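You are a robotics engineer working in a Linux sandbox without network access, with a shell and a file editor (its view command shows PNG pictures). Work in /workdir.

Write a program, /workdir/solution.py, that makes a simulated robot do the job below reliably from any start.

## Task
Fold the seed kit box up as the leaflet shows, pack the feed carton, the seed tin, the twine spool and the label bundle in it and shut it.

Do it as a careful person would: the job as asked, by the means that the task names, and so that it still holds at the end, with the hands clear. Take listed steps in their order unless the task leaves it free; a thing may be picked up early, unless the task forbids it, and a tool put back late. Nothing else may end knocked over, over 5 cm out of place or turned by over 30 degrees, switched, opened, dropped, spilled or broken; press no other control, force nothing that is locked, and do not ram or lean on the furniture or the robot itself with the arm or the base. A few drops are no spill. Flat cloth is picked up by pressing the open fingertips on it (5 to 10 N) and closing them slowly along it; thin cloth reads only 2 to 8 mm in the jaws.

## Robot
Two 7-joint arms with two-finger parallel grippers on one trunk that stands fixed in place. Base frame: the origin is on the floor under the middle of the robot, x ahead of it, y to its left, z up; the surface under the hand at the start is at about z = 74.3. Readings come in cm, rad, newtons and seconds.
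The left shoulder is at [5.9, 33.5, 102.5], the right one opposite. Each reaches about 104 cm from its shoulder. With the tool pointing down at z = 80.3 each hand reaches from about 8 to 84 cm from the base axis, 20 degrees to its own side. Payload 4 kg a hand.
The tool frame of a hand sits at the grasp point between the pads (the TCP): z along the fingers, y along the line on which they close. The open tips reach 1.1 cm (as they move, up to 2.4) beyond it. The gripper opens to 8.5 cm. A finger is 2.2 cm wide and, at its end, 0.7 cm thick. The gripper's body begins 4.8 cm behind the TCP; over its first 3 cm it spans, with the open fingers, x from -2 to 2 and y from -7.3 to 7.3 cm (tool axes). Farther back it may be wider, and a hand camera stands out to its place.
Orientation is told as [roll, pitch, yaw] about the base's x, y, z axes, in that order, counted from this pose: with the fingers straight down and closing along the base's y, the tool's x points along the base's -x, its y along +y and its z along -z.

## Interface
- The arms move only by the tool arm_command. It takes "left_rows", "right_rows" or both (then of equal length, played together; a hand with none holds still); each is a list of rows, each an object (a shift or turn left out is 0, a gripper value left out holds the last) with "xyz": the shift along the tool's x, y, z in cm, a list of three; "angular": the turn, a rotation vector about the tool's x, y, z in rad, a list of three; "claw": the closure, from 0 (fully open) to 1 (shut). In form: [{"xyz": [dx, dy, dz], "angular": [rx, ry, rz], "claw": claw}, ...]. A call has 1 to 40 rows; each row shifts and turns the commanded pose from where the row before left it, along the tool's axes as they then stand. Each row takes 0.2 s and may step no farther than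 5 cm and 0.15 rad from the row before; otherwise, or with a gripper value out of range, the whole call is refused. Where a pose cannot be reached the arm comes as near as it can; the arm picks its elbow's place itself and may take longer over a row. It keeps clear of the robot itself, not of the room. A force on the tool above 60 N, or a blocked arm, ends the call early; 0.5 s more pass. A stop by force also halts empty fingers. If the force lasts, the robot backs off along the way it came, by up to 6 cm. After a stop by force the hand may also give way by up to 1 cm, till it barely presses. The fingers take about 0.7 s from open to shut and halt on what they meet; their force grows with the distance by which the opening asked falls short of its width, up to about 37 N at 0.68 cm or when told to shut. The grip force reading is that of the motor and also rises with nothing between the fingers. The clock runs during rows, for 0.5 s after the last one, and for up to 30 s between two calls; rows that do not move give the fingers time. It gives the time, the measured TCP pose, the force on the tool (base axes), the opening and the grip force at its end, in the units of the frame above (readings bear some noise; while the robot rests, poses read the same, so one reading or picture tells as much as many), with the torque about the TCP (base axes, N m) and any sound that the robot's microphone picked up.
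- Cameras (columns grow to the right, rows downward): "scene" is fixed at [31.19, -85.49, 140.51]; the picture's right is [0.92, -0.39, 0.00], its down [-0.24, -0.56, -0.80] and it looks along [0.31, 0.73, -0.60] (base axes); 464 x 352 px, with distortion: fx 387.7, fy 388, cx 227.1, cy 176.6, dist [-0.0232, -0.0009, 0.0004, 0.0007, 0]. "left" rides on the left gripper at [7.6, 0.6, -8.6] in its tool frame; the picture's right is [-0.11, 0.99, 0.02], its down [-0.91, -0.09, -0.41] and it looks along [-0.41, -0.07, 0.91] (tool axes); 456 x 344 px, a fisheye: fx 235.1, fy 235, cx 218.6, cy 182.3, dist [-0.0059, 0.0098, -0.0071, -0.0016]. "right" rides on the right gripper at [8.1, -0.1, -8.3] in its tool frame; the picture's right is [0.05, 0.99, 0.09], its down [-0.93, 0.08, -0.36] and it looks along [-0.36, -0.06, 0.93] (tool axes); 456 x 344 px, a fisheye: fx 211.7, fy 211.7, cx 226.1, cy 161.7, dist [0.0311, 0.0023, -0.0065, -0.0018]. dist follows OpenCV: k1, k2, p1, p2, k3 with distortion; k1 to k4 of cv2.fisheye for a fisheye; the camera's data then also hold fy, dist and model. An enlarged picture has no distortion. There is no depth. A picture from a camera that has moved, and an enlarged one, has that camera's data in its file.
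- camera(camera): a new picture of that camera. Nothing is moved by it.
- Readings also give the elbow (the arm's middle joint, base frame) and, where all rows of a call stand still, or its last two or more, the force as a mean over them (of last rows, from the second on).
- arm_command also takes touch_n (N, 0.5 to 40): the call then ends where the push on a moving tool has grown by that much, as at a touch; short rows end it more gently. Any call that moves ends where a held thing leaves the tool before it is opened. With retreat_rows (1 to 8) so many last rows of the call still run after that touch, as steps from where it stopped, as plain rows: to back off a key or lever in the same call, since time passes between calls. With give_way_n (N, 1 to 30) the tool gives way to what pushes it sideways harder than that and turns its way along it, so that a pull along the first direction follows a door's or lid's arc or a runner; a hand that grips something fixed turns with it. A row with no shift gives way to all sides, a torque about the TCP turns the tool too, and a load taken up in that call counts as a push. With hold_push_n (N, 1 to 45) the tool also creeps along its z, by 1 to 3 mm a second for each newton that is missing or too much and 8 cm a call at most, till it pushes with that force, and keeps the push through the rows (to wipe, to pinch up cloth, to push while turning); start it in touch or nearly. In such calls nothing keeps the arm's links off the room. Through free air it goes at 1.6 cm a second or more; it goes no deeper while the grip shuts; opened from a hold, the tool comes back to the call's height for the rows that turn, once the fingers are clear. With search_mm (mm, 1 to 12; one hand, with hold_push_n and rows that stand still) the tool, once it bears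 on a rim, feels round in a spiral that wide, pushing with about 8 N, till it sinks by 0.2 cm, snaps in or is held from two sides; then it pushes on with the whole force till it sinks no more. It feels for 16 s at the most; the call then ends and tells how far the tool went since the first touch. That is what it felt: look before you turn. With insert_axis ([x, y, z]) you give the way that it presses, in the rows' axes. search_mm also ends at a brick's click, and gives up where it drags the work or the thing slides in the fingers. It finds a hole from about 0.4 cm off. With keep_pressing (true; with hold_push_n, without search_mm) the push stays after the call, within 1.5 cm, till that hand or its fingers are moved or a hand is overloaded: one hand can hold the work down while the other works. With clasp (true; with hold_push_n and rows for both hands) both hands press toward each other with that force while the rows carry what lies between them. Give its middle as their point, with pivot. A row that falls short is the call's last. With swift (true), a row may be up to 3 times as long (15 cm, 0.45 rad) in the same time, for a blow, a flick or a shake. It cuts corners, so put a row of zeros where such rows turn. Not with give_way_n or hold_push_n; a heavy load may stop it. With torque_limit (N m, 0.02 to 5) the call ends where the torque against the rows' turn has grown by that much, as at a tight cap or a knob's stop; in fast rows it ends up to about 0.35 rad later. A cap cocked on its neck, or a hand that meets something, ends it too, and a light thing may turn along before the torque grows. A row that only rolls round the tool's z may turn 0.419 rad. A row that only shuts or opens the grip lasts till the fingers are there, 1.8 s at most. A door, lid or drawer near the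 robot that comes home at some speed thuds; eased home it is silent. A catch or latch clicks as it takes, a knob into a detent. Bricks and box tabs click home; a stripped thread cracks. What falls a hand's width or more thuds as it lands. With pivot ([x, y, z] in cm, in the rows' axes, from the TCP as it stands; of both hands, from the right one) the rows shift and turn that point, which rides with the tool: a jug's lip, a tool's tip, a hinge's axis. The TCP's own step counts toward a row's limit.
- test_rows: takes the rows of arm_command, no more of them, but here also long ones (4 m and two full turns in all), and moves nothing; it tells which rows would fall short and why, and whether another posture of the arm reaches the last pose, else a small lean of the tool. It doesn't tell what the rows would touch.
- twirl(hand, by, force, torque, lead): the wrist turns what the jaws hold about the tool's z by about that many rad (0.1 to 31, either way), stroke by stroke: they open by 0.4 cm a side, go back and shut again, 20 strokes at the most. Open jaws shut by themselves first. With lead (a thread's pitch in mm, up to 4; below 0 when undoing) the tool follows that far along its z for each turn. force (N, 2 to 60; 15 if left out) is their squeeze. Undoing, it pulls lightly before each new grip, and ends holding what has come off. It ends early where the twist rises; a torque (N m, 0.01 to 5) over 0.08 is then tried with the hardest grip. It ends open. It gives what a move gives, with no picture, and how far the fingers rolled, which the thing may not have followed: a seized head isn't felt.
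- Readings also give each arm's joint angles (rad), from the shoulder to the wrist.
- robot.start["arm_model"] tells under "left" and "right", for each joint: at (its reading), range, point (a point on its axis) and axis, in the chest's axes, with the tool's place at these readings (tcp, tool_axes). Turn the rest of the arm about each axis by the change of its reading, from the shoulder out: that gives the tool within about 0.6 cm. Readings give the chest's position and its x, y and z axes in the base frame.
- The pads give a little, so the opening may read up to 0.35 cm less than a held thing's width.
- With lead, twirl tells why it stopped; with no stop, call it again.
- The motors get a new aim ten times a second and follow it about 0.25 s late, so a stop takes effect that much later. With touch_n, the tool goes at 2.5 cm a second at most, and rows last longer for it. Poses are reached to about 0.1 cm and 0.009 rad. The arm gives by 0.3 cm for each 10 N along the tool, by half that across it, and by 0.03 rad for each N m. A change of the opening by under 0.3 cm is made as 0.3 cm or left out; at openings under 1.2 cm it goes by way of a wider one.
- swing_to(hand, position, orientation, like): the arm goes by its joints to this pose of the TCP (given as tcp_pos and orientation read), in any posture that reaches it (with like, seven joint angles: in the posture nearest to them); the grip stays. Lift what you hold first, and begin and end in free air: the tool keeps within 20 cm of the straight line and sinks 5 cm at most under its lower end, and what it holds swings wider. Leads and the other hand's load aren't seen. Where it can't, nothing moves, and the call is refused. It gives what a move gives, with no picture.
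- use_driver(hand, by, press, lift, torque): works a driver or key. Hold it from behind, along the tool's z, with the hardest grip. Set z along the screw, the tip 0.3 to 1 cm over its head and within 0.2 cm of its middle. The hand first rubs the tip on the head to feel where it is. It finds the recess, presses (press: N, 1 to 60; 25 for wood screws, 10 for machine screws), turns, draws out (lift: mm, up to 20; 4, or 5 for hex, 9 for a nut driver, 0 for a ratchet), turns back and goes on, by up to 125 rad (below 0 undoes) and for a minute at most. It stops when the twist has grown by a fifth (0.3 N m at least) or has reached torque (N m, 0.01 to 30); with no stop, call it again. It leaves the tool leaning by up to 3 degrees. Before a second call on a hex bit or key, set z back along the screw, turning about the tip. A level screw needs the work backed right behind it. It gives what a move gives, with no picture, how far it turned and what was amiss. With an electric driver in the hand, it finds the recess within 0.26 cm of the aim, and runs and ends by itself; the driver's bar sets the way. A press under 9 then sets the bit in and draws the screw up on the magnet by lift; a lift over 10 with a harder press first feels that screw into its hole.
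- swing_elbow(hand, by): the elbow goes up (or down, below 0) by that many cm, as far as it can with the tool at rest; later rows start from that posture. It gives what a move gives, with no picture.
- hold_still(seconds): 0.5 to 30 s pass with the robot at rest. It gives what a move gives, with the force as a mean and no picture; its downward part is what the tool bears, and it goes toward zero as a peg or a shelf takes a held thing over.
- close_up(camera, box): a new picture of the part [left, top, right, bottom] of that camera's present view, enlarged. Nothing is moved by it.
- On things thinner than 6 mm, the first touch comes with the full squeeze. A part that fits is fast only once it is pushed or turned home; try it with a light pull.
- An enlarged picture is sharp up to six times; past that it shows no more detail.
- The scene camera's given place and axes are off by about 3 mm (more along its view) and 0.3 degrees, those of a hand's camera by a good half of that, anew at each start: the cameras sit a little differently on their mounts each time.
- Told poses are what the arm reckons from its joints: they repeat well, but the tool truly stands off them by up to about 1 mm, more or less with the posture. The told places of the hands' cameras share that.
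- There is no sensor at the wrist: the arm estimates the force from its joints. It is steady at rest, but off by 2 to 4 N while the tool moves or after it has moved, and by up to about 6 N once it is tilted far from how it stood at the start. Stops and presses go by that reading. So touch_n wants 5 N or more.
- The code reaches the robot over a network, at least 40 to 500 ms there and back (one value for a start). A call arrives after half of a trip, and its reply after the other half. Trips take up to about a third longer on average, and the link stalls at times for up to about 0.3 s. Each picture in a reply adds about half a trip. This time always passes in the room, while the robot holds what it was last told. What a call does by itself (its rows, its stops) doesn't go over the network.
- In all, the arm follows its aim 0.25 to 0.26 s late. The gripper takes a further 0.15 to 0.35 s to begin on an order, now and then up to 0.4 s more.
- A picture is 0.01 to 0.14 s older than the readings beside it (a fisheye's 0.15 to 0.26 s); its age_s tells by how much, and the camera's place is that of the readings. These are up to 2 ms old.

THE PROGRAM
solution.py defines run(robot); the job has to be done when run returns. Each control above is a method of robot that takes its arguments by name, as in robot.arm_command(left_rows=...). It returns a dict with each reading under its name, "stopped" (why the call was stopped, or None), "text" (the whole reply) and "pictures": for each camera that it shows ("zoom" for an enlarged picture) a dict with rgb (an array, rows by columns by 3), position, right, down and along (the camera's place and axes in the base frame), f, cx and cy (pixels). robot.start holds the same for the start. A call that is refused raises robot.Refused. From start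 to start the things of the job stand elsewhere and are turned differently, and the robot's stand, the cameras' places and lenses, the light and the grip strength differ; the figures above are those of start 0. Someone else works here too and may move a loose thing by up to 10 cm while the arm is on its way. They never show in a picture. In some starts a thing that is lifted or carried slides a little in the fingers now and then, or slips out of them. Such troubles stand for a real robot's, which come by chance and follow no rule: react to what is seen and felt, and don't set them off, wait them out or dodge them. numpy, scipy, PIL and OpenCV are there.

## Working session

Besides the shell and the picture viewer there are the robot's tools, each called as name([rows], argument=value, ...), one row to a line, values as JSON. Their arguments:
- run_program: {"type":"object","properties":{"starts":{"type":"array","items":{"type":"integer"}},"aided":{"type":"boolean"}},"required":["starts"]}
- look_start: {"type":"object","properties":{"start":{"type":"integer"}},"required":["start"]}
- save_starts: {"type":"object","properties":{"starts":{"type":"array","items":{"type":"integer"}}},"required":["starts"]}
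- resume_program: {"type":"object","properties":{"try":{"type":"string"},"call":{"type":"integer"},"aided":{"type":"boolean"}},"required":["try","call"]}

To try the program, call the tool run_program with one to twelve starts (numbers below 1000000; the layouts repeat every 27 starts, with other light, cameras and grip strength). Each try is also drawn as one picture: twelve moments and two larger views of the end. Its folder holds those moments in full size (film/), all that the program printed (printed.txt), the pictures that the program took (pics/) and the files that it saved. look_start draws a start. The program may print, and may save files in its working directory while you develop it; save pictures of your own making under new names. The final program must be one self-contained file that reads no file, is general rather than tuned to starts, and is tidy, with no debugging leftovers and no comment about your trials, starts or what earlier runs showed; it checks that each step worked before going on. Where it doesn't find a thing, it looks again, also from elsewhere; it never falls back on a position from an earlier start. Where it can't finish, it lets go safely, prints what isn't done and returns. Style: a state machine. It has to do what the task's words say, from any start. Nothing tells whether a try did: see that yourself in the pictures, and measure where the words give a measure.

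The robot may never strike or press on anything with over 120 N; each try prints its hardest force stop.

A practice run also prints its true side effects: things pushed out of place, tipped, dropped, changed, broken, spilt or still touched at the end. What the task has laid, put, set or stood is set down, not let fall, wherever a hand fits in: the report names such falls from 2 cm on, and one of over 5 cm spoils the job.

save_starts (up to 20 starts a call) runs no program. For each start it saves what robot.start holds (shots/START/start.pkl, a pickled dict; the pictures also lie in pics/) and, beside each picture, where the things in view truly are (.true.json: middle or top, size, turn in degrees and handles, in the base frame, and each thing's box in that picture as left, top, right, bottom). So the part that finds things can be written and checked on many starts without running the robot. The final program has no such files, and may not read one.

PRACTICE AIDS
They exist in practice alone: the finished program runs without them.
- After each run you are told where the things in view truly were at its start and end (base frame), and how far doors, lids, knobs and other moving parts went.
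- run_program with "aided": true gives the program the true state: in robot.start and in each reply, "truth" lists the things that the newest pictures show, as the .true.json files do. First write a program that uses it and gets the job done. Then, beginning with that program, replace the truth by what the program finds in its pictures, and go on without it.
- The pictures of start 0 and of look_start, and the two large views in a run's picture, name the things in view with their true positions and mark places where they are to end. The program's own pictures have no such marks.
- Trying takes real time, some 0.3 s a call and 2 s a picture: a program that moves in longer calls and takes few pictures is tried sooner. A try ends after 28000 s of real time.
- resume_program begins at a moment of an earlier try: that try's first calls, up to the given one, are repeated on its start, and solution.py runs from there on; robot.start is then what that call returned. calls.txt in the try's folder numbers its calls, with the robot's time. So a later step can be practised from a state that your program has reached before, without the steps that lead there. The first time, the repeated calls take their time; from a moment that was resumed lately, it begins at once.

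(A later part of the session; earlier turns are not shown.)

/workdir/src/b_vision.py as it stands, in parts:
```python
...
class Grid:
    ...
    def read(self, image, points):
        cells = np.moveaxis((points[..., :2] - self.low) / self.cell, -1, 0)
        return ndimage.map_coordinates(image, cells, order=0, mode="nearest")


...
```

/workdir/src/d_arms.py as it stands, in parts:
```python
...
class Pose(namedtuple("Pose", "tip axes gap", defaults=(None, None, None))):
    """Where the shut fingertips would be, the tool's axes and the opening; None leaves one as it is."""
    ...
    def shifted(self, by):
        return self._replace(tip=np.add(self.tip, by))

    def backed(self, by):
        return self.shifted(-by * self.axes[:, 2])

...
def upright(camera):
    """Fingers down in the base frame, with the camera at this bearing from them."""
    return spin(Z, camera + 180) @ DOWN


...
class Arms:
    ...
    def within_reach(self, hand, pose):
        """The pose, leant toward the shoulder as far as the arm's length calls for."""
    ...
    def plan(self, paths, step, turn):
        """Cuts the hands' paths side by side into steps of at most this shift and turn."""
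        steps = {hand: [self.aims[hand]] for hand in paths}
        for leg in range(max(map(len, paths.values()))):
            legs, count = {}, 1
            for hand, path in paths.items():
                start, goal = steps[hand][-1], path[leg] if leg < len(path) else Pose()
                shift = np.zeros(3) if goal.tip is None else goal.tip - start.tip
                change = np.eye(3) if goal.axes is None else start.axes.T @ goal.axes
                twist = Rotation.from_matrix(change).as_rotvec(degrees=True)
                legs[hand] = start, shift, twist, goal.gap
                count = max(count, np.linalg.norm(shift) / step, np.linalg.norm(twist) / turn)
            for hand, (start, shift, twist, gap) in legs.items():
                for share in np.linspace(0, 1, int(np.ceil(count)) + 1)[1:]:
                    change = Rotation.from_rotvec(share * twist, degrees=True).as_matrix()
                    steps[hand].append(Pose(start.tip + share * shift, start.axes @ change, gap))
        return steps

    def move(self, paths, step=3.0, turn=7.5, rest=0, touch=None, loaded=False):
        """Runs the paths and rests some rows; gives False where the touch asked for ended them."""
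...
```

```bash
cd /workdir && cat src/f_job.py
```

```text
# ---------------------------------------------------------------------------- the job

SIDE_PANELS = {(name, side) for name in ("side", "front ear", "back ear") for side in (FAR, NEAR)}
LID_PANELS = {"back", "lid", "flap", ("wing", FAR), ("wing", NEAR)}
ONE_PLY, THREE_PLY = (0.15, 0.7), (0.7, 1.3)
LID_REST = 37                         # the back wall's angle under the weight of the open lid


class Job:
    """What is known of the table, and the moves that the states share."""

    def __init__(self, robot):
        self.robot, self.arms = robot, Arms(robot)
        self.mounts, self.tones = dict.fromkeys(HANDS, np.zeros(6)), dict.fromkeys(HANDS)
        self.box = self.edge = self.table = self.bare = None
        self.views, self.items, self.packed = [], {}, set()
        self.handled = set()          # panels that have been bent, whether or not their fold is finished
        self.loaded = None            # the hand that holds one of the things

    def go(self, front=None, back=None, **options):
        """Moves the hands at the box's front and back through poses in the box frame."""
        paths = zip(HANDS[::self.box.mirror], (front, back))
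        return self.arms.move({hand: [self.box.place(pose) for pose in path] for hand, path in paths if path},
                              **options)

    def hand(self, role):
        return HANDS[::self.box.mirror][role == "back"]

    def view(self, hand, reply=None):
        picture = (reply or self.robot.camera(camera=hand))["pictures"][hand]
        return View(hand, picture, self.arms.measured(hand), self.mounts[hand], self.tones[hand])

    def overview(self, stands):
        """Pictures of both cameras from high above the table."""
        views = []
        for x, y in stands:
            self.arms.move({hand: [Pose((x, y * side, 106), upright(0), WIDE)] for hand, side in SIDES.items()},
                           rest=2)
            views += [self.view(hand) for hand in HANDS]
        return views

    def look(self):
        """Finds the box anew from above."""
        for hand in HANDS:
            self.arms.unflip(hand)
        self.go([Pose((10, 0, 22), tool(180), WIDE), Pose((9, 0, 22), tool(90))],
                [Pose((-22, 0, 24), tool(180), WIDE), Pose(None, tool(270))], rest=2)
        self.views = [self.view(hand) for hand in HANDS]
        self.go([Pose(None, tool(180))], [Pose(None, tool(180))])
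        self.arms.raise_elbows()
        folds = self.box.folds
        skip = {name for name in SIDE_PANELS if ("side", name[1]) in self.handled and "front" not in folds}
        if "back" in self.handled:
            skip |= LID_PANELS
        if "front" in self.handled and "front" not in folds:
            skip |= {"front", "top", "inner"}
        box, agreement = fit_box(self.views, self.box, skip)
        if agreement < 0.6:
            rough = search_box(self.views, self.box, self.box.heading + np.arange(-40, 41, 4), 14)
            box, agreement = max((box, agreement), fit_box(self.views, rough, skip), key=lambda fit: fit[1])
        if agreement < 0.35:
            raise Setback("the box does not look as it should")
        self.box = box

    def gauge(self, name, angles):
        """Which of these angles of a crease suits the last look best."""
        return likeliest(self.views, [self.box.folded({name: angle}) for angle in angles]).folds[name]

    def confirm(self, changes, along_with=()):
        """Looks whether these creases have taken their folds, and notes them if so."""
        before = {name: angle for name, angle in self.box.folds.items() if name not in changes}
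        self.box = self.box.folded({**changes, **dict(along_with)})
        try:
            self.look()
            if not all(self.gauge(name, (angle, 0)) for name, angle in changes.items()):
                raise Setback("the fold has not held")
        except Setback:
            self.box.folds = before
            raise

    def pinch(self, role, thickness=ONE_PLY):
        self.go(**{role: [Pose(gap=0)]}, rest=5)
        self.check_grip(role, thickness)

    def check_grip(self, role, thickness=ONE_PLY):
        if self.arms.measured(self.hand(role)).gap > thickness[1]:
            self.arms.wait(2)
        if not thickness[0] < self.arms.measured(self.hand(role)).gap < thickness[1]:
            raise Setback("the fingers do not hold the card")

    def crease(self, role, poses, seconds):
        """Bends a pinched panel well past its place and holds it there, since card springs back."""
        self.go(**{role: poses}, step=1)
        self.arms.wait(seconds)
        self.check_grip(role)

    def release(self, role, pose, gap=3):
        self.go(**{role: [Pose(gap=gap)]}, rest=3)
        self.go(**{role: [pose.backed(8)]})

    def carry(self, role, pose, box):
        """Slides the box to a new place by the wall that is pinched."""
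        self.box = box
        self.go(**{role: [pose]}, step=0.8, turn=2.5)

    def at_edge(self):
        """The place where the blank's near side juts out over the table's edge."""
        y = 3 * self.box.mirror
        edge = np.polyval(self.edge, y)
        return self.box.moved(min(edge + np.interp(edge, (28, 33), (8.5, 7.5)), 49.5), y,
                              90 * self.box.mirror - np.degrees(np.arctan(self.edge[0])))

    def at_work(self, margin=0.7):
        """The place straight before the robot where the base lies wholly on the table."""
        y = 3 * self.box.mirror
        edge = np.polyval(self.edge, (y - BASE_U, y + BASE_U)).max()
        return self.box.moved(max(49, edge + BASE_V + margin), y, 90 * self.box.mirror)

    def let_go(self):
        """Sets down what is held, opens the fingers and draws both hands clear."""
        arms = self.arms
        if self.loaded:
            tip = arms.aims[self.loaded].tip
            with suppress(Setback):
                arms.move({self.loaded: [Pose(np.array([*tip[:2], self.table.z + 0.3]))]}, step=0.5, touch=6)
            self.loaded = None
        for hand in sorted(HANDS, key=lambda hand: -arms.aims[hand].tip[2]):
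            pose = arms.measured(hand)
            clear = pose.opened(None).backed(8)
            for path in ([Pose(gap=pose.gap + 1.5 if pose.gap > 0.1 else 0)], [arms.within_reach(hand, clear)],
                         [arms.within_reach(hand, clear.shifted(max(0, 97 - clear.tip[2]) * Z))]):
                with suppress(Setback):
                    arms.move({hand: path}, step=1.5, rest=3)

    def find_items(self, views, names):
        self.table = table_grid(self.box.origin[2], 0.4)
        card = self.table.fill(self.box.to_base(slab) for slab in self.box.slabs().values())
        on_table = self.table.points[..., 0] > np.polyval(self.edge, self.table.points[..., 1])
        self.bare = bare_table(views, self.table) | (self.table.distance(card) < 1.5) & on_table
        for name in names:
            self.items[name] = find_item(name, views, self.box, table_grid(self.table.z + KINDS[name].height, 0.2))
        for gaps in self.gaps_to_items().values():
            self.bare |= (gaps < 1.5) & on_table

    def search_items(self, names):
        """Looks all over the table for these things, if need be also from other places."""
        for stands in (((65, 28), (44, 26)), ((62, 46), (40, 46)), ((60, 14), (42, 14))):
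            self.find_items(self.overview(stands), names)
            names = [name for name in names if self.items[name] is None]
            if not names:
                return
        raise Setback(f"the {names[0]} is nowhere to be seen")

    def gaps_to_items(self):
        return {name: np.linalg.norm(self.table.points[..., :2] - seen.middle[:2], axis=2) - KINDS[name].radius
                for name, seen in self.items.items() if seen}

    def clearance(self, name):
        """For each cell of the table, how far it is from anything but this thing and flat card."""
        upstanding = self.table.fill(self.box.to_base(slab) for slab in self.box.slabs().values()
                                     if slab[..., 2].max() > 1)
        others = [gaps for other, gaps in self.gaps_to_items().items() if other != name]
        return np.min([self.table.distance(~self.bare | upstanding), *others], axis=0)

    def in_box(self, point):
        return "front" in self.box.folds and (np.abs(self.box.from_base(point)[:2]) < (BASE_U, BASE_V)).all()

    def hover(self, name, hand=None):
        """Brings a hand over the thing and looks at it closely; gives that hand."""
        for _ in range(4):
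            if self.items[name] is None:
                self.search_items([name])
            middle = self.items[name].middle
            if hand is None or middle[1] * SIDES[hand] < -12:
                hand = HANDS[int(middle[1] < 0)]
            other = HANDS[hand == "left"]
            above = Pose(middle + (-6, 0, 10), upright(0), WIDE)
            self.arms.move({hand: [self.arms.within_reach(hand, pose) for pose in (above.shifted(10 * Z), above)],
                            other: [Pose((44, 32 * SIDES[other], self.table.z + 24), upright(0))]}, rest=2)
            seen = self.items[name] = find_item(name, [self.view(hand)], self.box, Grid(middle, (16, 16), 0.08))
            if seen and np.linalg.norm(seen.middle - middle) < 2:
                return hand
            self.rise(hand)
        raise Setback(f"the {name} is not where it was seen")

    def rise(self, hand):
        """Takes a hand straight up, above everything on the table."""
        pose = self.arms.aims[hand].opened(None)
        high = pose.shifted((self.table.z + 22 - pose.tip[2]) * Z)
        self.arms.move({hand: [self.arms.within_reach(hand, goal) for goal in (high, Pose(high.tip, upright(0)))]})

    def pick(self, name):
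        """Takes a thing gently by its sides; gives the hand."""
        hand = self.hover(name)
        seen, kind = self.items[name], KINDS[name]
        gap, across = min(seen.width + (1 if self.in_box(seen.middle) else 2), WIDE), seen.across
        if kind.length == kind.width:
            room = self.clearance(name)
            across = max(sorted(range(0, 180, 15), key=lambda way: abs(way - 90)), key=lambda way: min(
                4, *self.table.read(room, seen.middle + np.outer((-6, -4, 4, 6), spin(Z, way) @ U))))
        arm = bearing(seen.middle - self.arms.shoulders[hand])
        axes = upright(arm + wrap(2 * (across + 90 - arm)) / 2)
        grasp = self.arms.within_reach(hand, Pose(seen.middle - (kind.height - 0.5) * Z, axes, gap))
        grasp = grasp.shifted((gap / 2 * abs(grasp.axes[2, 1]) - shortening(seen.width)) * Z)
        self.arms.move({hand: [self.arms.within_reach(hand, grasp.shifted(10 * Z)), grasp.backed(5)]})
        if not self.arms.move({hand: [grasp]}, step=0.5, touch=8):
            raise Setback(f"a finger came down on something by the {name}")
        for squeeze in (0.6, 0.95):
            self.arms.move({hand: [Pose(gap=seen.width - squeeze)]}, rest=6)
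            if self.arms.reply[hand + "_grasp_force"] > 6:
                return hand
        raise Setback(f"the fingers have missed the {name}")

    def transfer(self, name, goal, jaws=None):
        """Sets a thing down on the goal, if asked with the jaws along a bearing; gives the hand."""
        hand = self.loaded = self.pick(name)
        grasp, width = self.arms.aims[hand], self.arms.measured(hand).gap
        top = KINDS[name].height * Z
        foot = self.items[name].middle - top
        turn = 0 if jaws is None else wrap(2 * (jaws - bearing(grasp.axes[:, 1]))) / 2
        twist = wrap(bearing(grasp.axes[:, 0]) - bearing(goal - self.arms.shoulders[hand])) + turn
        if abs(twist) > 120:
            turn -= 180 * np.sign(twist)
        halfway, down = (grasp.turned(Z, share * turn, foot).shifted(share * (goal - foot)) for share in (0.5, 1))
        behind = self.box.from_base(foot)[0] < -5 and not self.in_box(foot)
        height = 3 if not self.box.folds else 19 if behind else 6.8
        path = [self.arms.within_reach(hand, pose.shifted(height * Z)) for pose in (grasp, halfway, down)]
        try:
            self.arms.move({hand: [grasp.backed(2.5), *path, down.shifted(2.8 * Z)]}, step=2, loaded=True)
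            self.arms.move({hand: [down.shifted(-0.1 * Z)]}, step=0.4, touch=6, loaded=True)
        except Slip:
            self.loaded = None
            raise
        finally:
            tip = self.arms.measured(hand).tip
            self.items[name] = self.items[name]._replace(middle=np.array([*tip[:2], goal[2]]) + top)
        self.arms.move({hand: [Pose(gap=width + 0.9)]}, rest=4)
        self.loaded = None
        self.arms.move({hand: [self.arms.within_reach(hand, down.backed(7))]}, step=2)
        self.rise(hand)
        return hand
```

```bash
cd /workdir && cat src/g_states.py; cat hook.py build.py
```

```text
# ---------------------------------------------------------------------------- the states

class State(Enum):
    SURVEY = "find the blank and the things"
    MAKE_ROOM = "put the things out of the blank's way"
    SLIDE = "draw the blank to the table's edge"
    FAR_SIDE = "fold the far side up"
    NEAR_SIDE = "fold the near side up"
    FRONT_EARS = "turn the front ears in"
    BACK_EARS = "turn the back ears in"
    FRONT_WALL = "roll the front wall over the ears"
    LATCH = "press the tabs into their slots"
    BACK_WALL = "fold the back wall up"
    WINGS = "fold the lid's wings"
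    FLAP = "fold the lid's flap"
    PACK = "pack the things"
    SHUT = "shut the lid"
    DONE = "nothing"


def survey(job):
    """Finds the blank, the table's height and edge and the things, and calibrates the cameras."""
    arms = job.arms
    views = [job.view(hand) for hand in HANDS]
    arms.move({hand: [Pose((45, 26 * side, 106), upright(-90 * side))] for hand, side in SIDES.items()})
    views += job.overview(((42, 24), (65, 28)) if job.box is None else ((46, 14), (62, 16)))
    for hand in HANDS:
        job.tones[hand] = learn_tones([view for view in views if view.hand == hand], 74)
    for view in views:
        view.tones = job.tones[view.hand]
    rough = search_box(views[2:], Box((54, 0, 74), 90, {}), range(0, 360, 4), 22)
    job.box, agreement = fit_box(views, rough, free_height=True)
    if agreement < 0.35:
        raise Setback("no flat blank is to be seen")
    x, y, z = job.box.origin
    arms.move({"left": [Pose((x - 4, y + 4, z + 2), upright(0), 0)], "right": [Pose((45, -30, z + 25))]})
    if arms.move({"left": [Pose((x - 4, y + 4, z - 1.5))]}, step=0.15, touch=6):
        raise Setback("the table is not where it seemed")
    job.box.origin[2] = arms.measured("left").tip[2] - 2 * HALF
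    arms.move({hand: [Pose((x - 2, y - 5 * job.box.mirror + 14 * side, z + 22), upright(0), WIDE)]
               for hand, side in SIDES.items()}, rest=2)
    views += [job.view(hand) for hand in HANDS]
    if fit_box(views[-2:], job.box)[1] < 0.35:
        raise Setback("the blank has been moved")
    job.mounts = calibrate(views, job.box)
    job.box = fit_box(views[-2:], job.box)[0]
    job.edge = find_table_edge(views[2:6], job.box)
    job.find_items(views[2:6], KINDS)
    return State.MAKE_ROOM


def make_room(job):
    """Puts aside the things that the blank would run into."""
    missing = [name for name in KINDS if job.items[name] is None]
    if missing:
        job.search_items(missing)
    stops = [(*box.origin[:2], job.box.heading + wrap(box.heading - job.box.heading))
             for box in (job.box, job.at_edge(), job.at_work())]
    places = np.vstack([np.linspace(*stops[:2], 12), np.linspace(*stops[1:], 6)])
    slabs, cells = job.box.slabs().values(), job.table.points
    lane = job.table.distance(job.table.fill(job.box.moved(*place).to_base(slab) for place in places for slab in slabs))
    for name, kind in KINDS.items():
        middle = job.items[name].middle
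        if job.table.read(lane, middle[None])[0] < kind.radius + 2:
            stretch = np.linalg.norm((cells - job.arms.shoulders[HANDS[int(middle[1] < 0)]])[..., :2], axis=2)
            room = np.min([lane - 3.5, job.clearance(name) - 4, 70 - stretch, stretch - 22], axis=0)
            merit = 12 * np.minimum(room, kind.radius) - np.linalg.norm(cells - middle, axis=2)
            job.transfer(name, cells.reshape(-1, 3)[merit.argmax()])
    planned = job.box
    job.look()
    if job.box.gap_to(planned) > 2:
        raise Setback("the blank has been moved")
    return State.SLIDE


def slide(job):
    """Draws the blank to the table's edge with a fingertip in each notch behind the back ears."""
    swapped = job.box.mirror * wrap(job.box.heading) > 97
    sides = dict(zip(HANDS[::job.box.mirror], (FAR, NEAR) if swapped else (NEAR, FAR)))

    def fingertip(hand, u, v, z):
        pose = job.box.place(Pose((u, sides[hand] * v, z), tool(180 + 20 * sides[hand]), 0))
        pose = job.arms.within_reach(hand, pose)
        return pose.shifted(corner_drop(pose.axes) * Z)

    def both(near, far, **options):
        return job.arms.move({hand: [fingertip(hand, *point) for point in (near if side == NEAR else far)]
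                              for hand, side in sides.items()}, **options)

    over, beside = [(-15.6, 13.6, 14), (-15.6, 13.6, 0.7)], [(-15.6, 13.6, -0.2)]
    near_notch, far_notch = [(-14.95, 12.65, -0.2)], [(-14.8, 12.3, -0.2)]
    both(over, over, step=2)
    both(beside + near_notch, beside + far_notch, step=0.4)
    job.box = job.at_edge()
    both(near_notch, far_notch, step=0.8, turn=2.3)
    both([(-15.4, 13.6, 0), (-15.4, 13.6, 1.5), (-12, 8, 1.5), (-12, 8, 0)], far_notch, step=1.5)
    both([(-12, 8, 0), (-12, 8, 3), (-15, 13, 16)], [(-15.4, 13.6, 0), (-15.4, 13.6, 3), (-15, 13, 16)], step=1.5)
    job.go([Pose((8, 13 * sides[job.hand("front")], 20))])
    job.look()
    if job.box.gap_to(job.at_edge()) > 3:
        raise Setback("the blank has not come along")
    return State.FAR_SIDE


def fold_far_side(job):
    """Tips the blank over the table's edge, bites the raised far side and folds it up."""
    def wall(angle):
        return on_side(FAR, angle, 0, 30, 90, 3.3)

    name = ("side", FAR)
    standing = job.gauge(name, (0, 40, 60, 85)) if name in job.handled else 0
    if standing:
        job.go([wall(max(standing, 60)).backed(8).opened(WIDE), wall(max(standing, 60))])
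    elif job.box.gap_to(job.at_edge()) > 3:
        return State.MAKE_ROOM
    else:
        tilt, brink = 14, job.box.origin[0] - np.polyval(job.edge, job.box.origin[1])
        raised = np.array([0, brink + 0.3 - (brink + 15) * cos(tilt), (brink + 15) * sin(tilt)])
        bite, presser = biting(raised, tool(90, 30, -31), WIDE), resting(-3, 14.2, 2 * HALF, tool(180, -12))
        job.go([Pose((10, -8, 14), bite.axes, WIDE), bite.shifted(3 * Z), bite],
               [presser.shifted((-5, 0, 12)), presser.shifted(3 * Z), presser.shifted(0.4 * Z)])
        job.go(back=[presser.shifted(-((13.2 - brink) * sin(tilt) + 0.15) * Z)], step=0.3)
        job.go([Pose(gap=1.5)], rest=4)
        job.go(back=[presser.shifted(5 * Z), Pose((-20, 0, 14), tool(180))])
    job.pinch("front")
    job.handled.add(name)
    job.go([wall(angle) for angle in np.linspace(max(standing, 60), 90, 3)], step=1)
    job.carry("front", wall(90), job.at_work())
    job.crease("front", [wall(angle) for angle in np.linspace(100, 147, 5)], 11)
    job.go([wall(angle) for angle in np.linspace(135, 86, 5)], step=1)
    job.release("front", wall(86))
    job.confirm({name: 86})
    return State.NEAR_SIDE


def fold_near_side(job):
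    """Raises the blank's front by the far wall, bites the near side and folds it up."""
    def wall(angle):
        return on_side(NEAR, angle, 4, -15, 270, 2.8)

    name = ("side", NEAR)
    standing = job.gauge(name, (0, 40, 60, 80)) if name in job.handled else 0
    start, holder = wall(max(standing, 55)), on_side(FAR, 88, 2, 25, 90, 3.0, 0.2)
    job.go([holder.backed(8).opened(4.2), holder], [Pose((-12, 12, 16), tool(225), 6)])
    job.pinch("front")
    job.carry("front", holder, job.at_work())
    if standing:
        job.go(back=[start.backed(7).opened(WIDE), start])
    else:
        bite = biting(np.array([4, 14.97, 0]), tool(270, -15, 35), 6).turned(V, -15, REAR_CREASE)
        job.go([holder.shifted(0.2 * Z).turned(V, -15, REAR_CREASE)], turn=3.5)
        job.go(back=[bite.shifted((-2, -1, 8)), bite.shifted(2.5 * Z), bite], step=1.5)
        job.go(back=[Pose(gap=2.8)], rest=4)
        job.go([holder], [start], step=0.5, turn=3)
    job.pinch("back")
    job.handled.add(name)
    job.release("front", holder)
    job.go([Pose((22, -5, 16), tool(180))])
    job.crease("back", [wall(angle) for angle in np.linspace(max(standing, 55), 135, 8)], 9)
    job.go(back=[wall(angle) for angle in np.linspace(124, 80, 5)], step=1)
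    job.release("back", wall(80))
    job.confirm({name: 80})
    return State.FRONT_EARS


def fold_ears(job, kind, end, bend, rest, grip):
    """Turns in the two ears at one end while the other hand pins the base."""
    worker, helper = ("front", "back")[::end]
    pin = resting(-6 * end, 0, 2 * HALF, tool(180, -35 * end))
    job.go(**{helper: [pin.shifted(8 * Z), pin.shifted(0.4 * Z)]}, step=2)
    job.go(**{helper: [pin.shifted(-0.5 * Z)]}, step=0.4)
    for side in (FAR, NEAR):
        if (kind, side) in job.box.folds:
            continue
        start, gap = (45, WIDE) if (kind, side) in job.handled else (0, 4.2)
        bending = [on_ear(end, side, angle, grip) for angle in np.linspace(start, bend, 12)]
        easing = [on_ear(end, side, angle, grip) for angle in np.linspace(bend, rest + 3, 6)]
        job.go(**{worker: [bending[0].backed(7).opened(gap), bending[0]]})
        job.pinch(worker)
        job.handled.add((kind, side))
        job.crease(worker, bending, 7)
        job.go(**{worker: easing})
        job.release(worker, easing[-1], 2.5)
        job.box = job.box.folded({(kind, side): rest})
    job.go(**{helper: [pin.shifted((end, 0, 8))], worker: [Pose((14 * end, 0, 16), tool(180))]})
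    job.confirm({(kind, FAR): rest, (kind, NEAR): rest})


def fold_front_ears(job):
    fold_ears(job, "front ear", 1, 140, 82, 3.7)
    return State.BACK_EARS


def fold_back_ears(job):
    fold_ears(job, "back ear", -1, 152, 90, 4.3)
    return State.FRONT_WALL


def roll_front_wall(job):
    """Raises the front wall, rolls the inner wall over the ears and squeezes the two together."""
    def wall(angle, lift=0.15):
        return on_side(NEAR, angle, -2, -22, 90, 2.8, lift)

    squeeze = Pose((7.6, 4.8, 2.2), tool(180, 0, 35))
    job.go([Pose((24, 0, 12), tool(270, 28), 0), Pose((24, 0, 6)), Pose((22, 0, 4))],
           [Pose((-8, 10, 14), wall(80).axes, 4.2), wall(80).backed(7), wall(80)])
    job.pinch("back")
    job.go(back=[wall(90), wall(90, 0.4).turned(V, -14, REAR_CREASE)], turn=3.5)
    job.go([by_edge((17.8, -3, 2), tool(270, 28), -U)], step=1.5)
    job.handled.add("front")
    job.go(back=[wall(90, -0.4)], turn=3)
    job.go(rolling_path(), step=0.5, turn=3.5)
    job.release("back", wall(88), 2.5)
    job.go(back=[Pose((-8, 20, 13), tool(90, -10, 30)), Pose((-6, 22, 13), squeeze.axes, 5),
                 squeeze.shifted(-1.3 * U).backed(13), squeeze.shifted(-1.3 * U)], step=1.5)
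    job.go(back=[squeeze.opened(0)], step=0.3, rest=14)
    job.go([Pose((3, -4, 9)), Pose((22, -4, 14))], step=1.5)
    job.check_grip("back", THREE_PLY)
    job.release("back", squeeze, 2.5)
    job.go(back=[Pose((-14, 5, 18))])
    job.confirm({"front": 90}, {"top": 90, "inner": 90, ("side", FAR): 89, ("side", NEAR): 89,
                                ("front ear", FAR): 90, ("front ear", NEAR): 90})
    return State.LATCH


def latch(job):
    """Presses on the wall's top until both tabs have clicked into their slots."""
    for v in (0, 5, -5):
        if job.arms.clicks < 2:
            job.go([Pose((7.3, v, 9), tool(270), 0), Pose((7.3, v, 6))])
            job.go([Pose((7.3, v, 4.2))], step=0.3, rest=3)
            job.go([Pose((7.3, v, 9))])
    if job.arms.clicks < 2:
        hold_front_wall(job)
        raise Setback("the tabs have not clicked home")
    job.look()
    return State.BACK_WALL


def hold_front_wall(job):
    job.go([ON_FRONT_WALL.backed(7).opened(3.4), ON_FRONT_WALL])
    job.pinch("front", THREE_PLY)


def raise_back_wall(job):
    """Tips the box forward, puts a finger under the lid and folds the back wall up by it."""
    def tipped(pose, angle):
        return pose.turned(V, angle, FRONT_CREASE)

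    job.go(back=[Pose((-42, 0, 20), tool(90, -40), 0)])
    hold_front_wall(job)
    job.handled.add("back")
    job.go([tipped(ON_FRONT_WALL, angle) for angle in (13, 26, 40)])
    job.go(back=[tipped(on_lid(0, 0, 22, 110, 7), 40), tipped(on_lid(0, 0, 13, 112, 2.5), 40)])
    job.go([tipped(ON_FRONT_WALL, angle) for angle in (30, 20, 10, 0)],
           [tipped(on_lid(54 - 1.35 * angle, 0, 13, 70 + angle), angle) for angle in (30, 20, 10, 0)], step=1.5)
    job.go(back=[on_lid(66, 0, 13, 60), on_lid(78, 3, 13, 50), on_lid(90, 6, 13, 40)], step=1.5)
    job.arms.wait(8)
    job.go(back=[on_lid(70, 0, 13, 55), on_lid(54, 0, 13, 60), on_lid(36, 0, 13, 60, 1), on_lid(36, 0, 25, 55, 2),
                 Pose((-36, 0, 26), tool(135, -20))], step=1.5)
    job.release("front", ON_FRONT_WALL)
    job.confirm({"back": LID_REST})
    return State.WINGS


def fold_wings(job):
    """Creases each wing, with the box turned so that the arm reaches round it."""
    hold_front_wall(job)
    for side, x, heading in ((FAR, 48, 74), (NEAR, 51, 105)):
        if ("wing", side) in job.box.folds:
            continue
        job.carry("front", ON_FRONT_WALL, job.box.moved(x, 3 * job.box.mirror, heading * job.box.mirror))
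        start, gap = (45, WIDE) if ("wing", side) in job.handled else (0, 6.8)
        grasp = on_wing(side, start, LID_REST)
        job.go(back=[grasp.backed(9).shifted(7 * Z).opened(gap), grasp.backed(7), grasp])
        job.pinch("back")
        job.handled.add(("wing", side))
        job.crease("back", [on_wing(side, angle, np.interp(angle, (start, 90), (LID_REST, 52)))
                            for angle in np.linspace(start, 152, 12)], 9)
        job.go(back=[on_wing(side, *angles) for angles in np.linspace((152, 52), (92, 42), 6)])
        job.release("back", on_wing(side, 90, 42), 2.5)
        job.box = job.box.folded({("wing", side): 89})
    job.go(back=[Pose((-30, 0, 28), tool(225, -20))])
    job.release("front", ON_FRONT_WALL)
    job.confirm({("wing", FAR): 89, ("wing", NEAR): 89})
    return State.FLAP


def fold_flap(job):
    """Creases the lid's flap and puts the box in its place for packing."""
    hold_front_wall(job)
    start, gap = (30, WIDE) if "flap" in job.handled else (0, 6.8)
    grasp = on_flap(start, LID_REST)
    job.go(back=[grasp.backed(8).shifted(5 * Z).opened(gap), grasp.backed(8), grasp])
    job.pinch("back")
    job.handled.add("flap")
    job.crease("back", [on_flap(angle, LID_REST) for angle in np.linspace(start, 100, 9)], 6)
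    job.go(back=[on_flap(angle, LID_REST) for angle in np.linspace(100, 60, 5)])
    job.release("back", on_flap(60, LID_REST))
    job.carry("front", ON_FRONT_WALL, job.at_work(2))
    job.release("front", ON_FRONT_WALL)
    job.confirm({"flap": 58})
    return State.PACK


def pack(job):
    """Lays the next thing in its place in the box and looks that it lies there."""
    name = next(name for name in KINDS if name not in job.packed)
    kind = KINDS[name]
    hand = job.transfer(name, job.box.to_base((*kind.place, 2 * HALF)), bearing(job.box.axes @ kind.jaws))
    job.rise(job.hover(name, hand))
    if not job.in_box(job.items[name].middle):
        raise Setback(f"the {name} is not in the box")
    job.look()
    job.packed.add(name)
    return State.PACK if len(job.packed) < len(KINDS) else State.SHUT


def shut(job):
    """Brings the lid over, tucks the flap in behind the front wall and pushes the lid home."""
    pin = Pose((7.7, 0, 5.2), tool(180, 50), 0)
    job.go([pin.shifted((5, 0, 9)), pin.shifted(3 * Z), pin.shifted(1.2 * Z)],
           [Pose((-36, 0, 24), tool(90, -45), 0), on_lid(36, 0, 19, 58, 3), on_lid(36, 0, 13, 58, 1.5)])
    job.go([pin], step=0.4)
    job.go(back=[on_lid(55, 0, 13, 58), on_lid(75, 3, 13, 55), on_lid(90, 8, 12, 45), on_lid(90, 30, 10, 35)],
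           step=1.2)
    job.go(back=[on_lid(90, 42, 8.5, 30), on_lid(90, 52, 7.5, 27), on_lid(90, 61, 7, 25)], step=0.6)
    job.go([Pose((9, 0, 6.8)), Pose((13, 0, 8)), Pose((12, 0, 16)), Pose((7, 0, 16), tool(180, 25), 4.8),
            astride_flap(60, 58, 1.5), astride_flap(61, 64)], step=1.5)
    backstop = [by_edge((u, 0, 4), tool(90, -25), U) for u in (-9.6, -8.1)]
    job.go(back=[on_lid(90, 61, 4, 25, 1), Pose((-11, 0, 7.5)), *backstop], step=1.2)
    job.go([astride_flap(61, flap) for flap in (70, 80, 90, 106)], step=0.5)
    job.go([astride_flap(lid, 106) for lid in (68, 77)], step=0.6)
    job.go([by_finger((2.9, 0, z), tool(180, lean), 4.8, -U) for z, lean in ((6.8, 12), (5.65, -3))],
           step=0.4, turn=3.5, rest=3)
    job.arms.wait(8)
    job.go([Pose((5, 0, 12))], [Pose((-12, 0, 4)), Pose((-16, 0, 14))], step=1.5)
    job.confirm({"lid": 90}, {"back": 90, "flap": 90})
    return State.DONE


ACTIONS = {
    State.SURVEY: survey, State.MAKE_ROOM: make_room, State.SLIDE: slide,
    State.FAR_SIDE: fold_far_side, State.NEAR_SIDE: fold_near_side,
    State.FRONT_EARS: fold_front_ears, State.BACK_EARS: fold_back_ears,
    State.FRONT_WALL: roll_front_wall, State.LATCH: latch, State.BACK_WALL: raise_back_wall,
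    State.WINGS: fold_wings, State.FLAP: fold_flap, State.PACK: pack, State.SHUT: shut,
}
TRIES = 4


def run(robot):
    """Each state gives the next one.  After a setback the robot lets go, looks and tries that state again."""
    job, state = Job(robot), State.SURVEY
    setbacks, unsure = Counter(), False
    while state is not State.DONE:
        try:
            if unsure and state is not State.SURVEY:
                job.look()
            state, unsure = ACTIONS[state](job), False
        except (Setback, robot.Refused) as trouble:
            print(f"Trying to {state.value}: {trouble}.")
            job.let_go()
            unsure = True
            setbacks[state, len(job.packed)] += 1
            if setbacks[state, len(job.packed)] == TRIES:
                states = list(ACTIONS)
                print("Not done:", "; ".join(left.value for left in states[states.index(state):]))
                print("Not packed:", ", ".join(name for name in KINDS if name not in job.packed) or "nothing")
                return
    print("The box is folded, packed and shut.")

# ======== practice hook
import pickle, base64, traceback, inspect as _insp
np.set_printoptions(precision=2,suppress=True,linewidth=200)
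AB={'left side':'Ls','right side':'Rs','left front ear':'Lfe','right front ear':'Rfe','left back ear':'Lbe','right back ear':'Rbe','front wall':'F','wall top':'T','inner wall':'I','back wall':'B','lid':'Lid','lid flap':'Flap','left lid wing':'Lw','right lid wing':'Rw'}
STATES=[f.__name__ for f in ACTIONS.values()];_run=run;_fit=fit_box;Q=[0]
def fit_box(*a,**k):
    r=_fit(*a,**k);Q[0]=r[1];return r
class Spy:
    def __init__(s,robot):
        s.r=robot;s.Refused=robot.Refused;s.start=robot.start;s.n=N0;s.T={};s.ang={};s.detail=open('detail.txt','w');s.note(robot.start);s.job=None
    def note(s,r):
        for t in r.get('truth',[]):
            s.T[t['name']]=t
            if 'now' in t: s.ang[AB[t['name'][13:]]]=t['now']
    def angles(s): return ' '.join(f'{k}{s.ang[k]:.0f}' for k in AB.values() if abs(s.ang.get(k,0))>.6)
    def err(s):
        t=s.T.get('seed kit box');b=s.job.box
        if not t or b is None: return ''
        return f"err {b.from_base(np.array(t['centre']))[:2]} {wrap(4*(t['yaw']-b.heading))/4:.1f} t{t['tilt']}"
    def __getattr__(s,k):
        def call(**kw):
            s.n+=1;r=getattr(s.r,k)(**kw);s.note(r)
            extra=[l[:230] for l in r['text'].split('\n') if not l.startswith(('time_s','left_','right_','chest','left joints','right joints','stops so far')) and k=='arm_command' and 'as much as was asked' not in l]
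            fr=[f for f in _insp.stack(0) if f.function in STATES]
            where=f'{fr[0].function}:{fr[0].lineno}' if fr else ''
            if extra and extra!=['heard: click, click']: print('  TEXT',s.n,where,*extra)
            b=s.job.box
            if b is not None and 'left_tcp_pos' in r:
                o=[]
                for h in HANDS:
                    R=Rotation.from_euler('xyz',r[h+'_orientation']).as_matrix()@DOWN
                    o.append(f"{h[0]} {b.from_base(r[h+'_tcp_pos']+TIP*R[:,2]).round(1)} F{(r[h+'_contact_force']@b.axes).round().astype(int)} w{r[h+'_grip_width']} g{r[h+'_grasp_force']:.0f}")
                print(s.n,k[:4],where,*o,s.err(),s.angles(),'STOP' if r.get('stopped') else '','|',*[np.degrees(r[h+'_joint angles']).round().astype(int) for h in HANDS],file=s.detail,flush=True)
            return r
        return call
def install(robot):
    spy=Spy(robot);saved=[];states={}
    init=Job.__init__
    def __init__(j,r):
        init(j,r);spy.job=j
        if STATE:
            d=pickle.loads(base64.b64decode(STATE));j.mounts,j.tones,j.edge,j.arms.clicks=d['mounts'],d['tones'],d['edge'],d['clicks']
            j.box=Box(*d['box']);j.handled=d['handled'];j.packed=d['packed'];j.items={k:v and Sighting(*v) for k,v in d['items'].items()};j.table=table_grid(j.box.origin[2],.4)
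            j.bare=np.unpackbits(d['bare'])[:j.table.points[...,0].size].reshape(j.table.points.shape[:2])>0
    Job.__init__=__init__
    view=Job.view
    def v(j,hand,*a):
        w=view(j,hand,*a);b=j.box
        saved.append((spy.n,hand,w.picture,tuple(w.pose),dict(spy.T),j.mounts[hand],j.tones[hand],b and (b.origin.copy(),b.heading,dict(b.folds))));return w
    Job.view=v
    def wrapstate(name,f):
        def g(j,*a):
            if j.bare is not None:
                states[spy.n]=dict(name=name,handled=set(j.handled),packed=set(j.packed),mounts=j.mounts,tones=j.tones,edge=j.edge,clicks=j.arms.clicks,box=(j.box.origin.copy(),j.box.heading,dict(j.box.folds)),items={k:v and tuple(v) for k,v in j.items.items()},bare=np.packbits(j.bare))
            n=spy.n
            if name==UNTIL: raise KeyboardInterrupt
            try: return f(j,*a)
            except Setback: print(f"{n}-{spy.n} {name}",spy.err(),f"q{Q[0]:.2f}",spy.angles()); raise
            finally: print(f"== {n}-{spy.n} {name}",spy.err(),f"q{Q[0]:.2f}",spy.angles(),file=spy.detail)
        return g
    for k,f in list(ACTIONS.items()): ACTIONS[k]=wrapstate(f.__name__,f)
    if FIRST!='survey': ACTIONS[State.SURVEY]=lambda j: list(ACTIONS)[STATES.index(FIRST)]
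    def finish():
        pickle.dump(saved,open('views.pkl','wb'));pickle.dump(states,open('states.pkl','wb'))
        j=spy.job
        if j.box: print('box',j.box.origin,j.box.heading,'edge',j.edge,*[f"{n[:6]} {j.box.from_base(np.array(spy.T[n]['centre'])).round(1)}" for n in KINDS if n in spy.T])
    return spy,finish
def run(robot):
    spy,finish=install(robot)
    try: _run(spy)
    except KeyboardInterrupt: pass
    except Exception: print(traceback.format_exc()[-900:])
    finish()
# usage: build.py [final] | [until=STATE] [RUN CALL]
import sys,glob,pickle,base64
src=''.join(open(f).read() for f in sorted(glob.glob('src/*.py')))
a=[x for x in sys.argv[1:] if '=' not in x];kw=dict(x.split('=') for x in sys.argv[1:] if '=' in x)
if a!=['final']:
    st,first,n0='','survey',0
    if a:
        d=pickle.load(open(f'runs/{a[0]}/states.pkl','rb'))[int(a[1])];st=base64.b64encode(pickle.dumps(d)).decode();first=d['name'];n0=int(a[1])
    src+=f"\nSTATE={st!r};FIRST={kw.get('first',first)!r};N0={n0};UNTIL={kw.get('until')!r}\n"+open('hook.py').read()
open('solution.py','w').write(src);compile(src,'s','exec')
```

```bash
cd /workdir && cat dry.py kin.py t3.py; ls; ls runs | tail -5
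```

```text
# offline kinematic dry run over layouts
from tv import *
import kin,inspect
for f in sorted(glob.glob('src/[e-z]_*.py')): exec(compile(open(f).read(),f,'exec'))
STATES=[f.__name__ for f in ACTIONS.values()]
L=pickle.load(open('v/layouts.pkl','rb'));L[6]=(L[6][0],L[6][1],np.array([.08,31.1]))
def seg(a,b,c,d):
    t=np.linspace(0,1,12)[:,None];return np.linalg.norm((a+t*(b-a))[:,None]-(c+t*(d-c))[None],axis=2).min()
class Fake:
    Refused=KeyError
    def __init__(s,st):
        s.start=st;s.P={h:[np.array(st[h+'_tcp_pos'],float),upright(0)] for h in HANDS};s.bad={};s.q={};s.start={**st,**s.rep()}
    def rep(s):
        r={'text':'','stopped':None}
        for h,(p,R) in s.P.items(): r.update({h+'_tcp_pos':p.copy(),h+'_orientation':Rotation.from_matrix(R@DOWN).as_euler('xyz'),h+'_grip_width':2,h+'_joint angles':[1]*7,h+'_grasp_force':25,h+'_contact_force':[0,0,0]})
        return r
    def arm_command(s,**k):
        fr=sys._getframe()
        while fr.f_code.co_name not in STATES: fr=fr.f_back
        w=f'{fr.f_code.co_name}:{fr.f_lineno}'
        def flag(key,val): s.bad[w,key]=max(s.bad.get((w,key),-999),round(val))
        for i in range(40):
            for h in HANDS:
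                rows=k.get(h+'_rows',[])
                if i>=len(rows): continue
                r=rows[i];assert np.linalg.norm(r['xyz'])<=5 and np.linalg.norm(r.get('angular',0))<=.15 and 0<=r.get('claw',0)<=1
                P=s.P[h];P[0]=P[0]+P[1]@r['xyz'];P[1]=P[1]@Rotation.from_rotvec(r.get('angular',[0,0,0])).as_matrix()
                d,q6,q7=kin.posture(h,*P)
                if d>72.8: flag(h[0]+'far',d)
                if d<25.5: flag(h[0]+'near',-d)
                if q6>114: flag(h[0]+'q6',q6)
                if abs(q7)>160: flag(h[0]+'q7',abs(q7))
            (p,R),(q,S)=s.P.values();g=seg(p-8*R[:,2],p-31*R[:,2],q-8*S[:,2],q-31*S[:,2])
            if g<15: flag('hands',-g)
        return s.rep()
    def hold_still(s,**k): return s.rep()
    swing_elbow=hold_still
if __name__=='__main__':
  for s in map(int,sys.argv[1:] or range(20)):
    f=Fake(pickle.load(open(f'shots/{s}/start.pkl','rb')));j=Job(f);T=truth(s)
    j.box=Box(L[s][0],L[s][1],{});j.edge=L[s][2];j.table=table_grid(j.box.origin[2],.4);x,y=j.table.points[...,0]-np.polyval(j.edge,j.table.points[...,1]),j.table.points[...,1]
    j.bare=(x>0)&(x<42)&(abs(y)<55);j.items={n:Sighting(0,np.array([*T[n]['centre'][:2],j.table.z+KINDS[n].height]),T[n]['yaw']+90,T[n]['size'][1]+.2) for n in KINDS}
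    j.view=lambda *a:None;j.check_grip=lambda *a,**k:None;j.arms.clicks=2
    fit_box=lambda v,b,*a,**k:(b,1);likeliest=lambda v,b:b[0];find_item=lambda n,*a:j.items[n]
    for n in STATES[1:-1]+['pack']*3+['shut']:
        old={n:v.middle for n,v in j.items.items()};globals()[n](j)
        if n=='make_room': mv=[f"{n[:5]}{old[n][:2].round()}>{v.middle[:2].round()}" for n,v in j.items.items() if v.middle is not old[n]]
    print(s,*mv,'|',*[f'{a}/{b}{abs(c)}' for (a,b),c in f.bad.items() if not(b[1:]=='q7' and a[:6] in('fold_f','roll_f'))])
import numpy as np
from scipy.spatial.transform import Rotation as Rot
def posture(h,p,R,sw=0):
    S=np.array([5.9,33.5 if h=='left' else -33.5,102.5]); W=p-31*R[:,2]; d=np.linalg.norm(W-S); e=(W-S)/d
    dd=min(d,73.49); a=(42.1**2-31.4**2+dd*dd)/(2*dd); hh=np.sqrt(max(0,42.1**2-a*a))
    up=np.array([0,0,1.])-e*e[2]; up/=np.linalg.norm(up); E=S+a*e+hh*(up*np.cos(sw)+np.cross(e,up)*np.sin(sw))
    f=(W-E)/np.linalg.norm(W-E); z=R[:,2]; q6=np.degrees(np.arccos(f@z)); a6=-np.cross(f,z)
    q7=np.degrees(np.arctan2(np.cross(a6,R[:,1])@-z,a6@R[:,1]))
    return d,q6,q7
def show(h,P,x=50,y=3,a=90,z=74):
    B=Rot.from_euler('z',a,degrees=True).as_matrix(); R=B@P[1]; p=np.array([x,y,z])+B@np.array(P[0])-2.4*R[:,2]
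    return '%.0f/%.0f/%.0f'%posture(h,p,R)
from tv import *
tiles=[]
def rep(n,f,T):
    t=T[n]
    if f is None: return 'NONE'
    e=(f.middle-t['centre'])[:2]
    return f"m{f.misfit:.2f} {e.round(1)} w{f.width-t['size'][1]:.2f}"+(f" a{wrap(2*(f.across-90-t['yaw']))/2:.0f}" if n[0] in 'fl' else '')
for d in sys.argv[1:]:
    s=int(d.split('start')[1]);vs=run_views(d);T=truth(s%27);tb=true_box(T);z=tb.origin[2]
    m=calibrate(vs[:6]+vs[8:10],tb)
    for v in vs: v.remount(m[v.hand])
    print(s,'survey',*[rep(n,find_item(n,vs[2:6],tb,table_grid(z+KINDS[n].height,.2)),T) for n in NAMES],find_table_edge(vs[2:6],tb))
    print(s,'close ',*[rep(n,find_item(n,[v],tb,Grid((*T[n]['centre'][:2],z+KINDS[n].height),(15,15),.08)),T) for n,v in zip(NAMES,vs[-4:])])
    g=table_grid(z,.4);b=bare_table(vs[2:6],g);im=np.uint8(b)*200+np.uint8(g.fill(tb.to_base(x) for x in tb.slabs().values()))*55;tiles.append(im[::-1,::-1])
if tiles: cv2.imwrite('v/m.png',np.vstack([np.hstack(tiles[i:i+2]) for i in range(0,len(tiles),2)]))
else:
  for s in range(20):
    vs=shot_views(s);T=truth(s);tb=true_box(T);z=tb.origin[2]
    vis=lambda n:sum(np.isfinite(v.sample(np.array([[T[n]['centre']]]))[0][0,0]) for v in vs)
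    print(s,*[f"|{vis(n)} "+rep(n,find_item(n,vs,tb,table_grid(z+KINDS[n].height,.2)),T) for n in NAMES])
bak
build.py
core.py
dev_collect.py
dry.py
exp.py
g.py
hook.py
kin.py
lay.py
lib.py
mont.py
pics
rect.py
runs
shots
solution.py
src
start0
steps.py
steps_043.py
t.py
t1.py
t2.py
t3.py
t4.py
top.py
tv.py
v
044_start7
045_start17
046_start17
047_start17
048_start17
```

```bash
cd /workdir && python3 - <<'E'
import re
def sub(f,a,b,n=1):
    s=open(f).read(); assert s.count(a)>=1,(f,a); open(f,'w').write(s.replace(a,b) if n==0 else s.replace(a,b,n))
sub('src/d_arms.py','''                shift = np.zeros(3) if goal.tip is None else goal.tip - start.tip
                change = np.eye(3) if goal.axes is None else start.axes.T @ goal.axes
                twist = Rotation.from_matrix(change).as_rotvec(degrees=True)
''','''                goal = self.within_reach(hand, Pose(start.tip if goal.tip is None else np.asarray(goal.tip),
                                                    start.axes if goal.axes is None else goal.axes, goal.gap))
                shift = goal.tip - start.tip
                twist = Rotation.from_matrix(start.axes.T @ goal.axes).as_rotvec(degrees=True)
''')
f='src/f_job.py'
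sub(f,'''            for path in ([Pose(gap=pose.gap + 1.5 if pose.gap > 0.1 else 0)], [arms.within_reach(hand, clear)],
                         [arms.within_reach(hand, clear.shifted(max(0, 97 - clear.tip[2]) * Z))]):
                with suppress(Setback):
                    arms.move({hand: path}, step=1.5, rest=3)''','''            for goal in (Pose(gap=pose.gap + 1.5 if pose.gap > 0.1 else 0), clear,
                         clear.shifted(max(0, 97 - clear.tip[2]) * Z)):
                with suppress(Setback):
                    arms.move({hand: [goal]}, step=1.5, rest=3)''')
sub(f,'''{hand: [self.arms.within_reach(hand, pose) for pose in (above.shifted(10 * Z), above)],''','''{hand: [above.shifted(10 * Z), above],''')
sub(f,'''{hand: [self.arms.within_reach(hand, goal) for goal in (high, Pose(high.tip, upright(0)))]}''','''{hand: [high, Pose(None, upright(0))]}''')
sub(f,'''[self.arms.within_reach(hand, grasp.shifted(10 * Z)), grasp.backed(5)]''','''[grasp.shifted(10 * Z), grasp.backed(5)]''')
sub(f,'''[self.arms.within_reach(hand, pose.shifted(height * Z)) for pose''','''[pose.shifted(height * Z) for pose''')
sub(f,'''[self.arms.within_reach(hand, down.backed(7))]''','''[down.backed(7)]''')
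E
cat > sub.py <<'E'
def sub(f,a,b,n=1):
    f='src/'+[x for x in __import__('os').listdir('src') if x[0]==f and x.endswith('.py')][0] if len(f)==1 else f
    s=open(f).read(); assert s.count(a)>=1,(f,a); assert n==0 or s.count(a)==1,('many',a); open(f,'w').write(s.replace(a,b))
E
grep -n "within_reach" src/*.py; (time python3 dry.py) 2>&1 | tail -25; python3 t3.py runs/044_*
```

```text
src/d_arms.py:66:    def within_reach(self, hand, pose):
src/d_arms.py:82:                goal = self.within_reach(hand, Pose(start.tip if goal.tip is None else np.asarray(goal.tip),
src/f_job.py:204:        grasp = self.arms.within_reach(hand, Pose(seen.middle - (kind.height - 0.5) * Z, axes, gap))
src/g_states.py:84:        pose = job.arms.within_reach(hand, pose)
0 seed [57. 21.]>[64. 24.] |
1 label[ 44. -31.]>[ 44. -40.] |
2 label[ 56. -44.]>[ 51. -45.] |
3 twine[53. 21.]>[53. 28.] |
4 feed [ 62. -40.]>[ 64. -41.] |
5 label[ 44. -35.]>[ 48. -39.] |
6 seed [58. 21.]>[64. 23.] |
7 twine[49. 35.]>[49. 36.] label[67. 27.]>[70. 29.] |
8 feed [ 66. -20.]>[ 62. -36.] twine[57. 17.]>[64. 23.] |
9 |
10 label[49. 26.]>[49. 32.] |
11 |
12 feed [ 67. -35.]>[ 67. -37.] |
13 feed [50. 20.]>[50. 31.] |
14 twine[54. 24.]>[54. 28.] |
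15 |
16 label[ 40. -29.]>[ 56. -39.] |
17 feed [71. 27.]>[70. 30.] label[ 47. -36.]>[ 47. -40.] |
18 feed [ 55. -34.]>[ 57. -38.] |
19 label[ 48. -35.]>[ 48. -39.] |

real	0m14.593s
user	0m14.449s
sys	0m0.240s
0 survey m0.11 [-0.1 -0.1] w0.55 a1 m0.11 [-0.1 -0.1] w0.22 m0.13 [-0.  -0.1] w0.01 m0.08 [-0.1  0. ] w0.41 a0 [-0.09 38.6 ]
0 close  m0.07 [-0.1 -0.1] w0.28 a0 m0.07 [-0.1 -0.1] w0.14 m0.02 [-0.1 -0.1] w-0.01 m0.06 [-0.  -0.1] w0.23 a0
5 survey m0.19 [0.2 0.2] w0.71 a-0 m0.04 [ 0.  -0.1] w0.20 m0.10 [-0.  -0.3] w0.10 m0.07 [0.2 0.2] w0.31 a0 [-0.08 25.5 ]
5 close  m0.10 [-0.1 -0.2] w0.26 a1 m0.07 [ 0.1 -0.1] w0.12 m0.06 [ 0.1 -0.1] w-0.05 m0.07 [-0.  -0.1] w0.25 a-0
6 survey m0.28 [-0.   0.8] w1.18 a-1 m0.22 [0.2 0. ] w0.23 m0.09 [ 0.1 -0.1] w0.02 m0.17 [0.2 0.5] w0.82 a-1 [ 0.08 31.1 ]
6 close  m0.10 [0.1 0.1] w0.25 a-0 m0.17 [ 0.  -0.1] w0.22 m0.06 [ 0.1 -0.1] w0.00 m0.12 [0.1 0.1] w0.35 a-0
7 survey m0.10 [-0.1  0.3] w0.48 a1 m0.11 [0.  0.2] w0.44 m0.06 [-0.  -0.2] w0.35 m0.15 [0.1 0.1] w0.53 a-0 [ 0.  36.9]
7 close  m0.05 [-0.1  0.1] w0.27 a-1 m0.07 [-0.1  0.1] w0.30 m0.07 [0.1 0. ] w0.10 m0.11 [0.1 0. ] w0.29 a-0
```

```bash
cd /workdir && cat tv.py; python3 build.py
```

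```text
import pickle,json,glob,time,sys
for f in sorted(glob.glob('src/[a-d]_*.py')): exec(open(f).read())
np.set_printoptions(precision=2,suppress=True,linewidth=200)
NAMES=('feed carton','seed tin','twine spool','label bundle')
def truth(s):
    T={}
    for f in glob.glob(f'shots/{s}/pics/*.true.json'):
        for t in json.load(open(f))['things']: T[t['name']]=t
    return T
def shot_views(s):
    st=pickle.load(open(f'shots/{s}/start.pkl','rb'));a=Arms(type('R',(),{'start':st}))
    vs=[View(h,st['pictures'][h],a.measured(h),np.zeros(6),None) for h in HANDS]
    for v in vs: v.tones=learn_tones([v],74)
    return vs
def run_views(d):
    vs=[]
    for tag,h,pic,pose,T in pickle.load(open(d+'/views.pkl','rb')):
        v=View(h,pic,Pose(*pose),np.zeros(6),None);v.tag,v.T=tag,T;vs.append(v)
    for h in HANDS:
        t=learn_tones([v for v in vs[:6] if v.hand==h],74)
        for v in vs:
            if v.hand==h: v.tones=t
    return vs
def true_box(T):
    t=T['seed kit box'];c=np.array(t['centre']);a=t['yaw']-90
    for k in ('lid flap','lid'):
        q=T.get('seed kit box '+k)
        if q and np.hypot(*(c-q['pivot'])[:2])>12: a=bearing(c-q['pivot']);break
    return Box((c[0],c[1],t['foot_top_z'][0]),a%360,{})
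```

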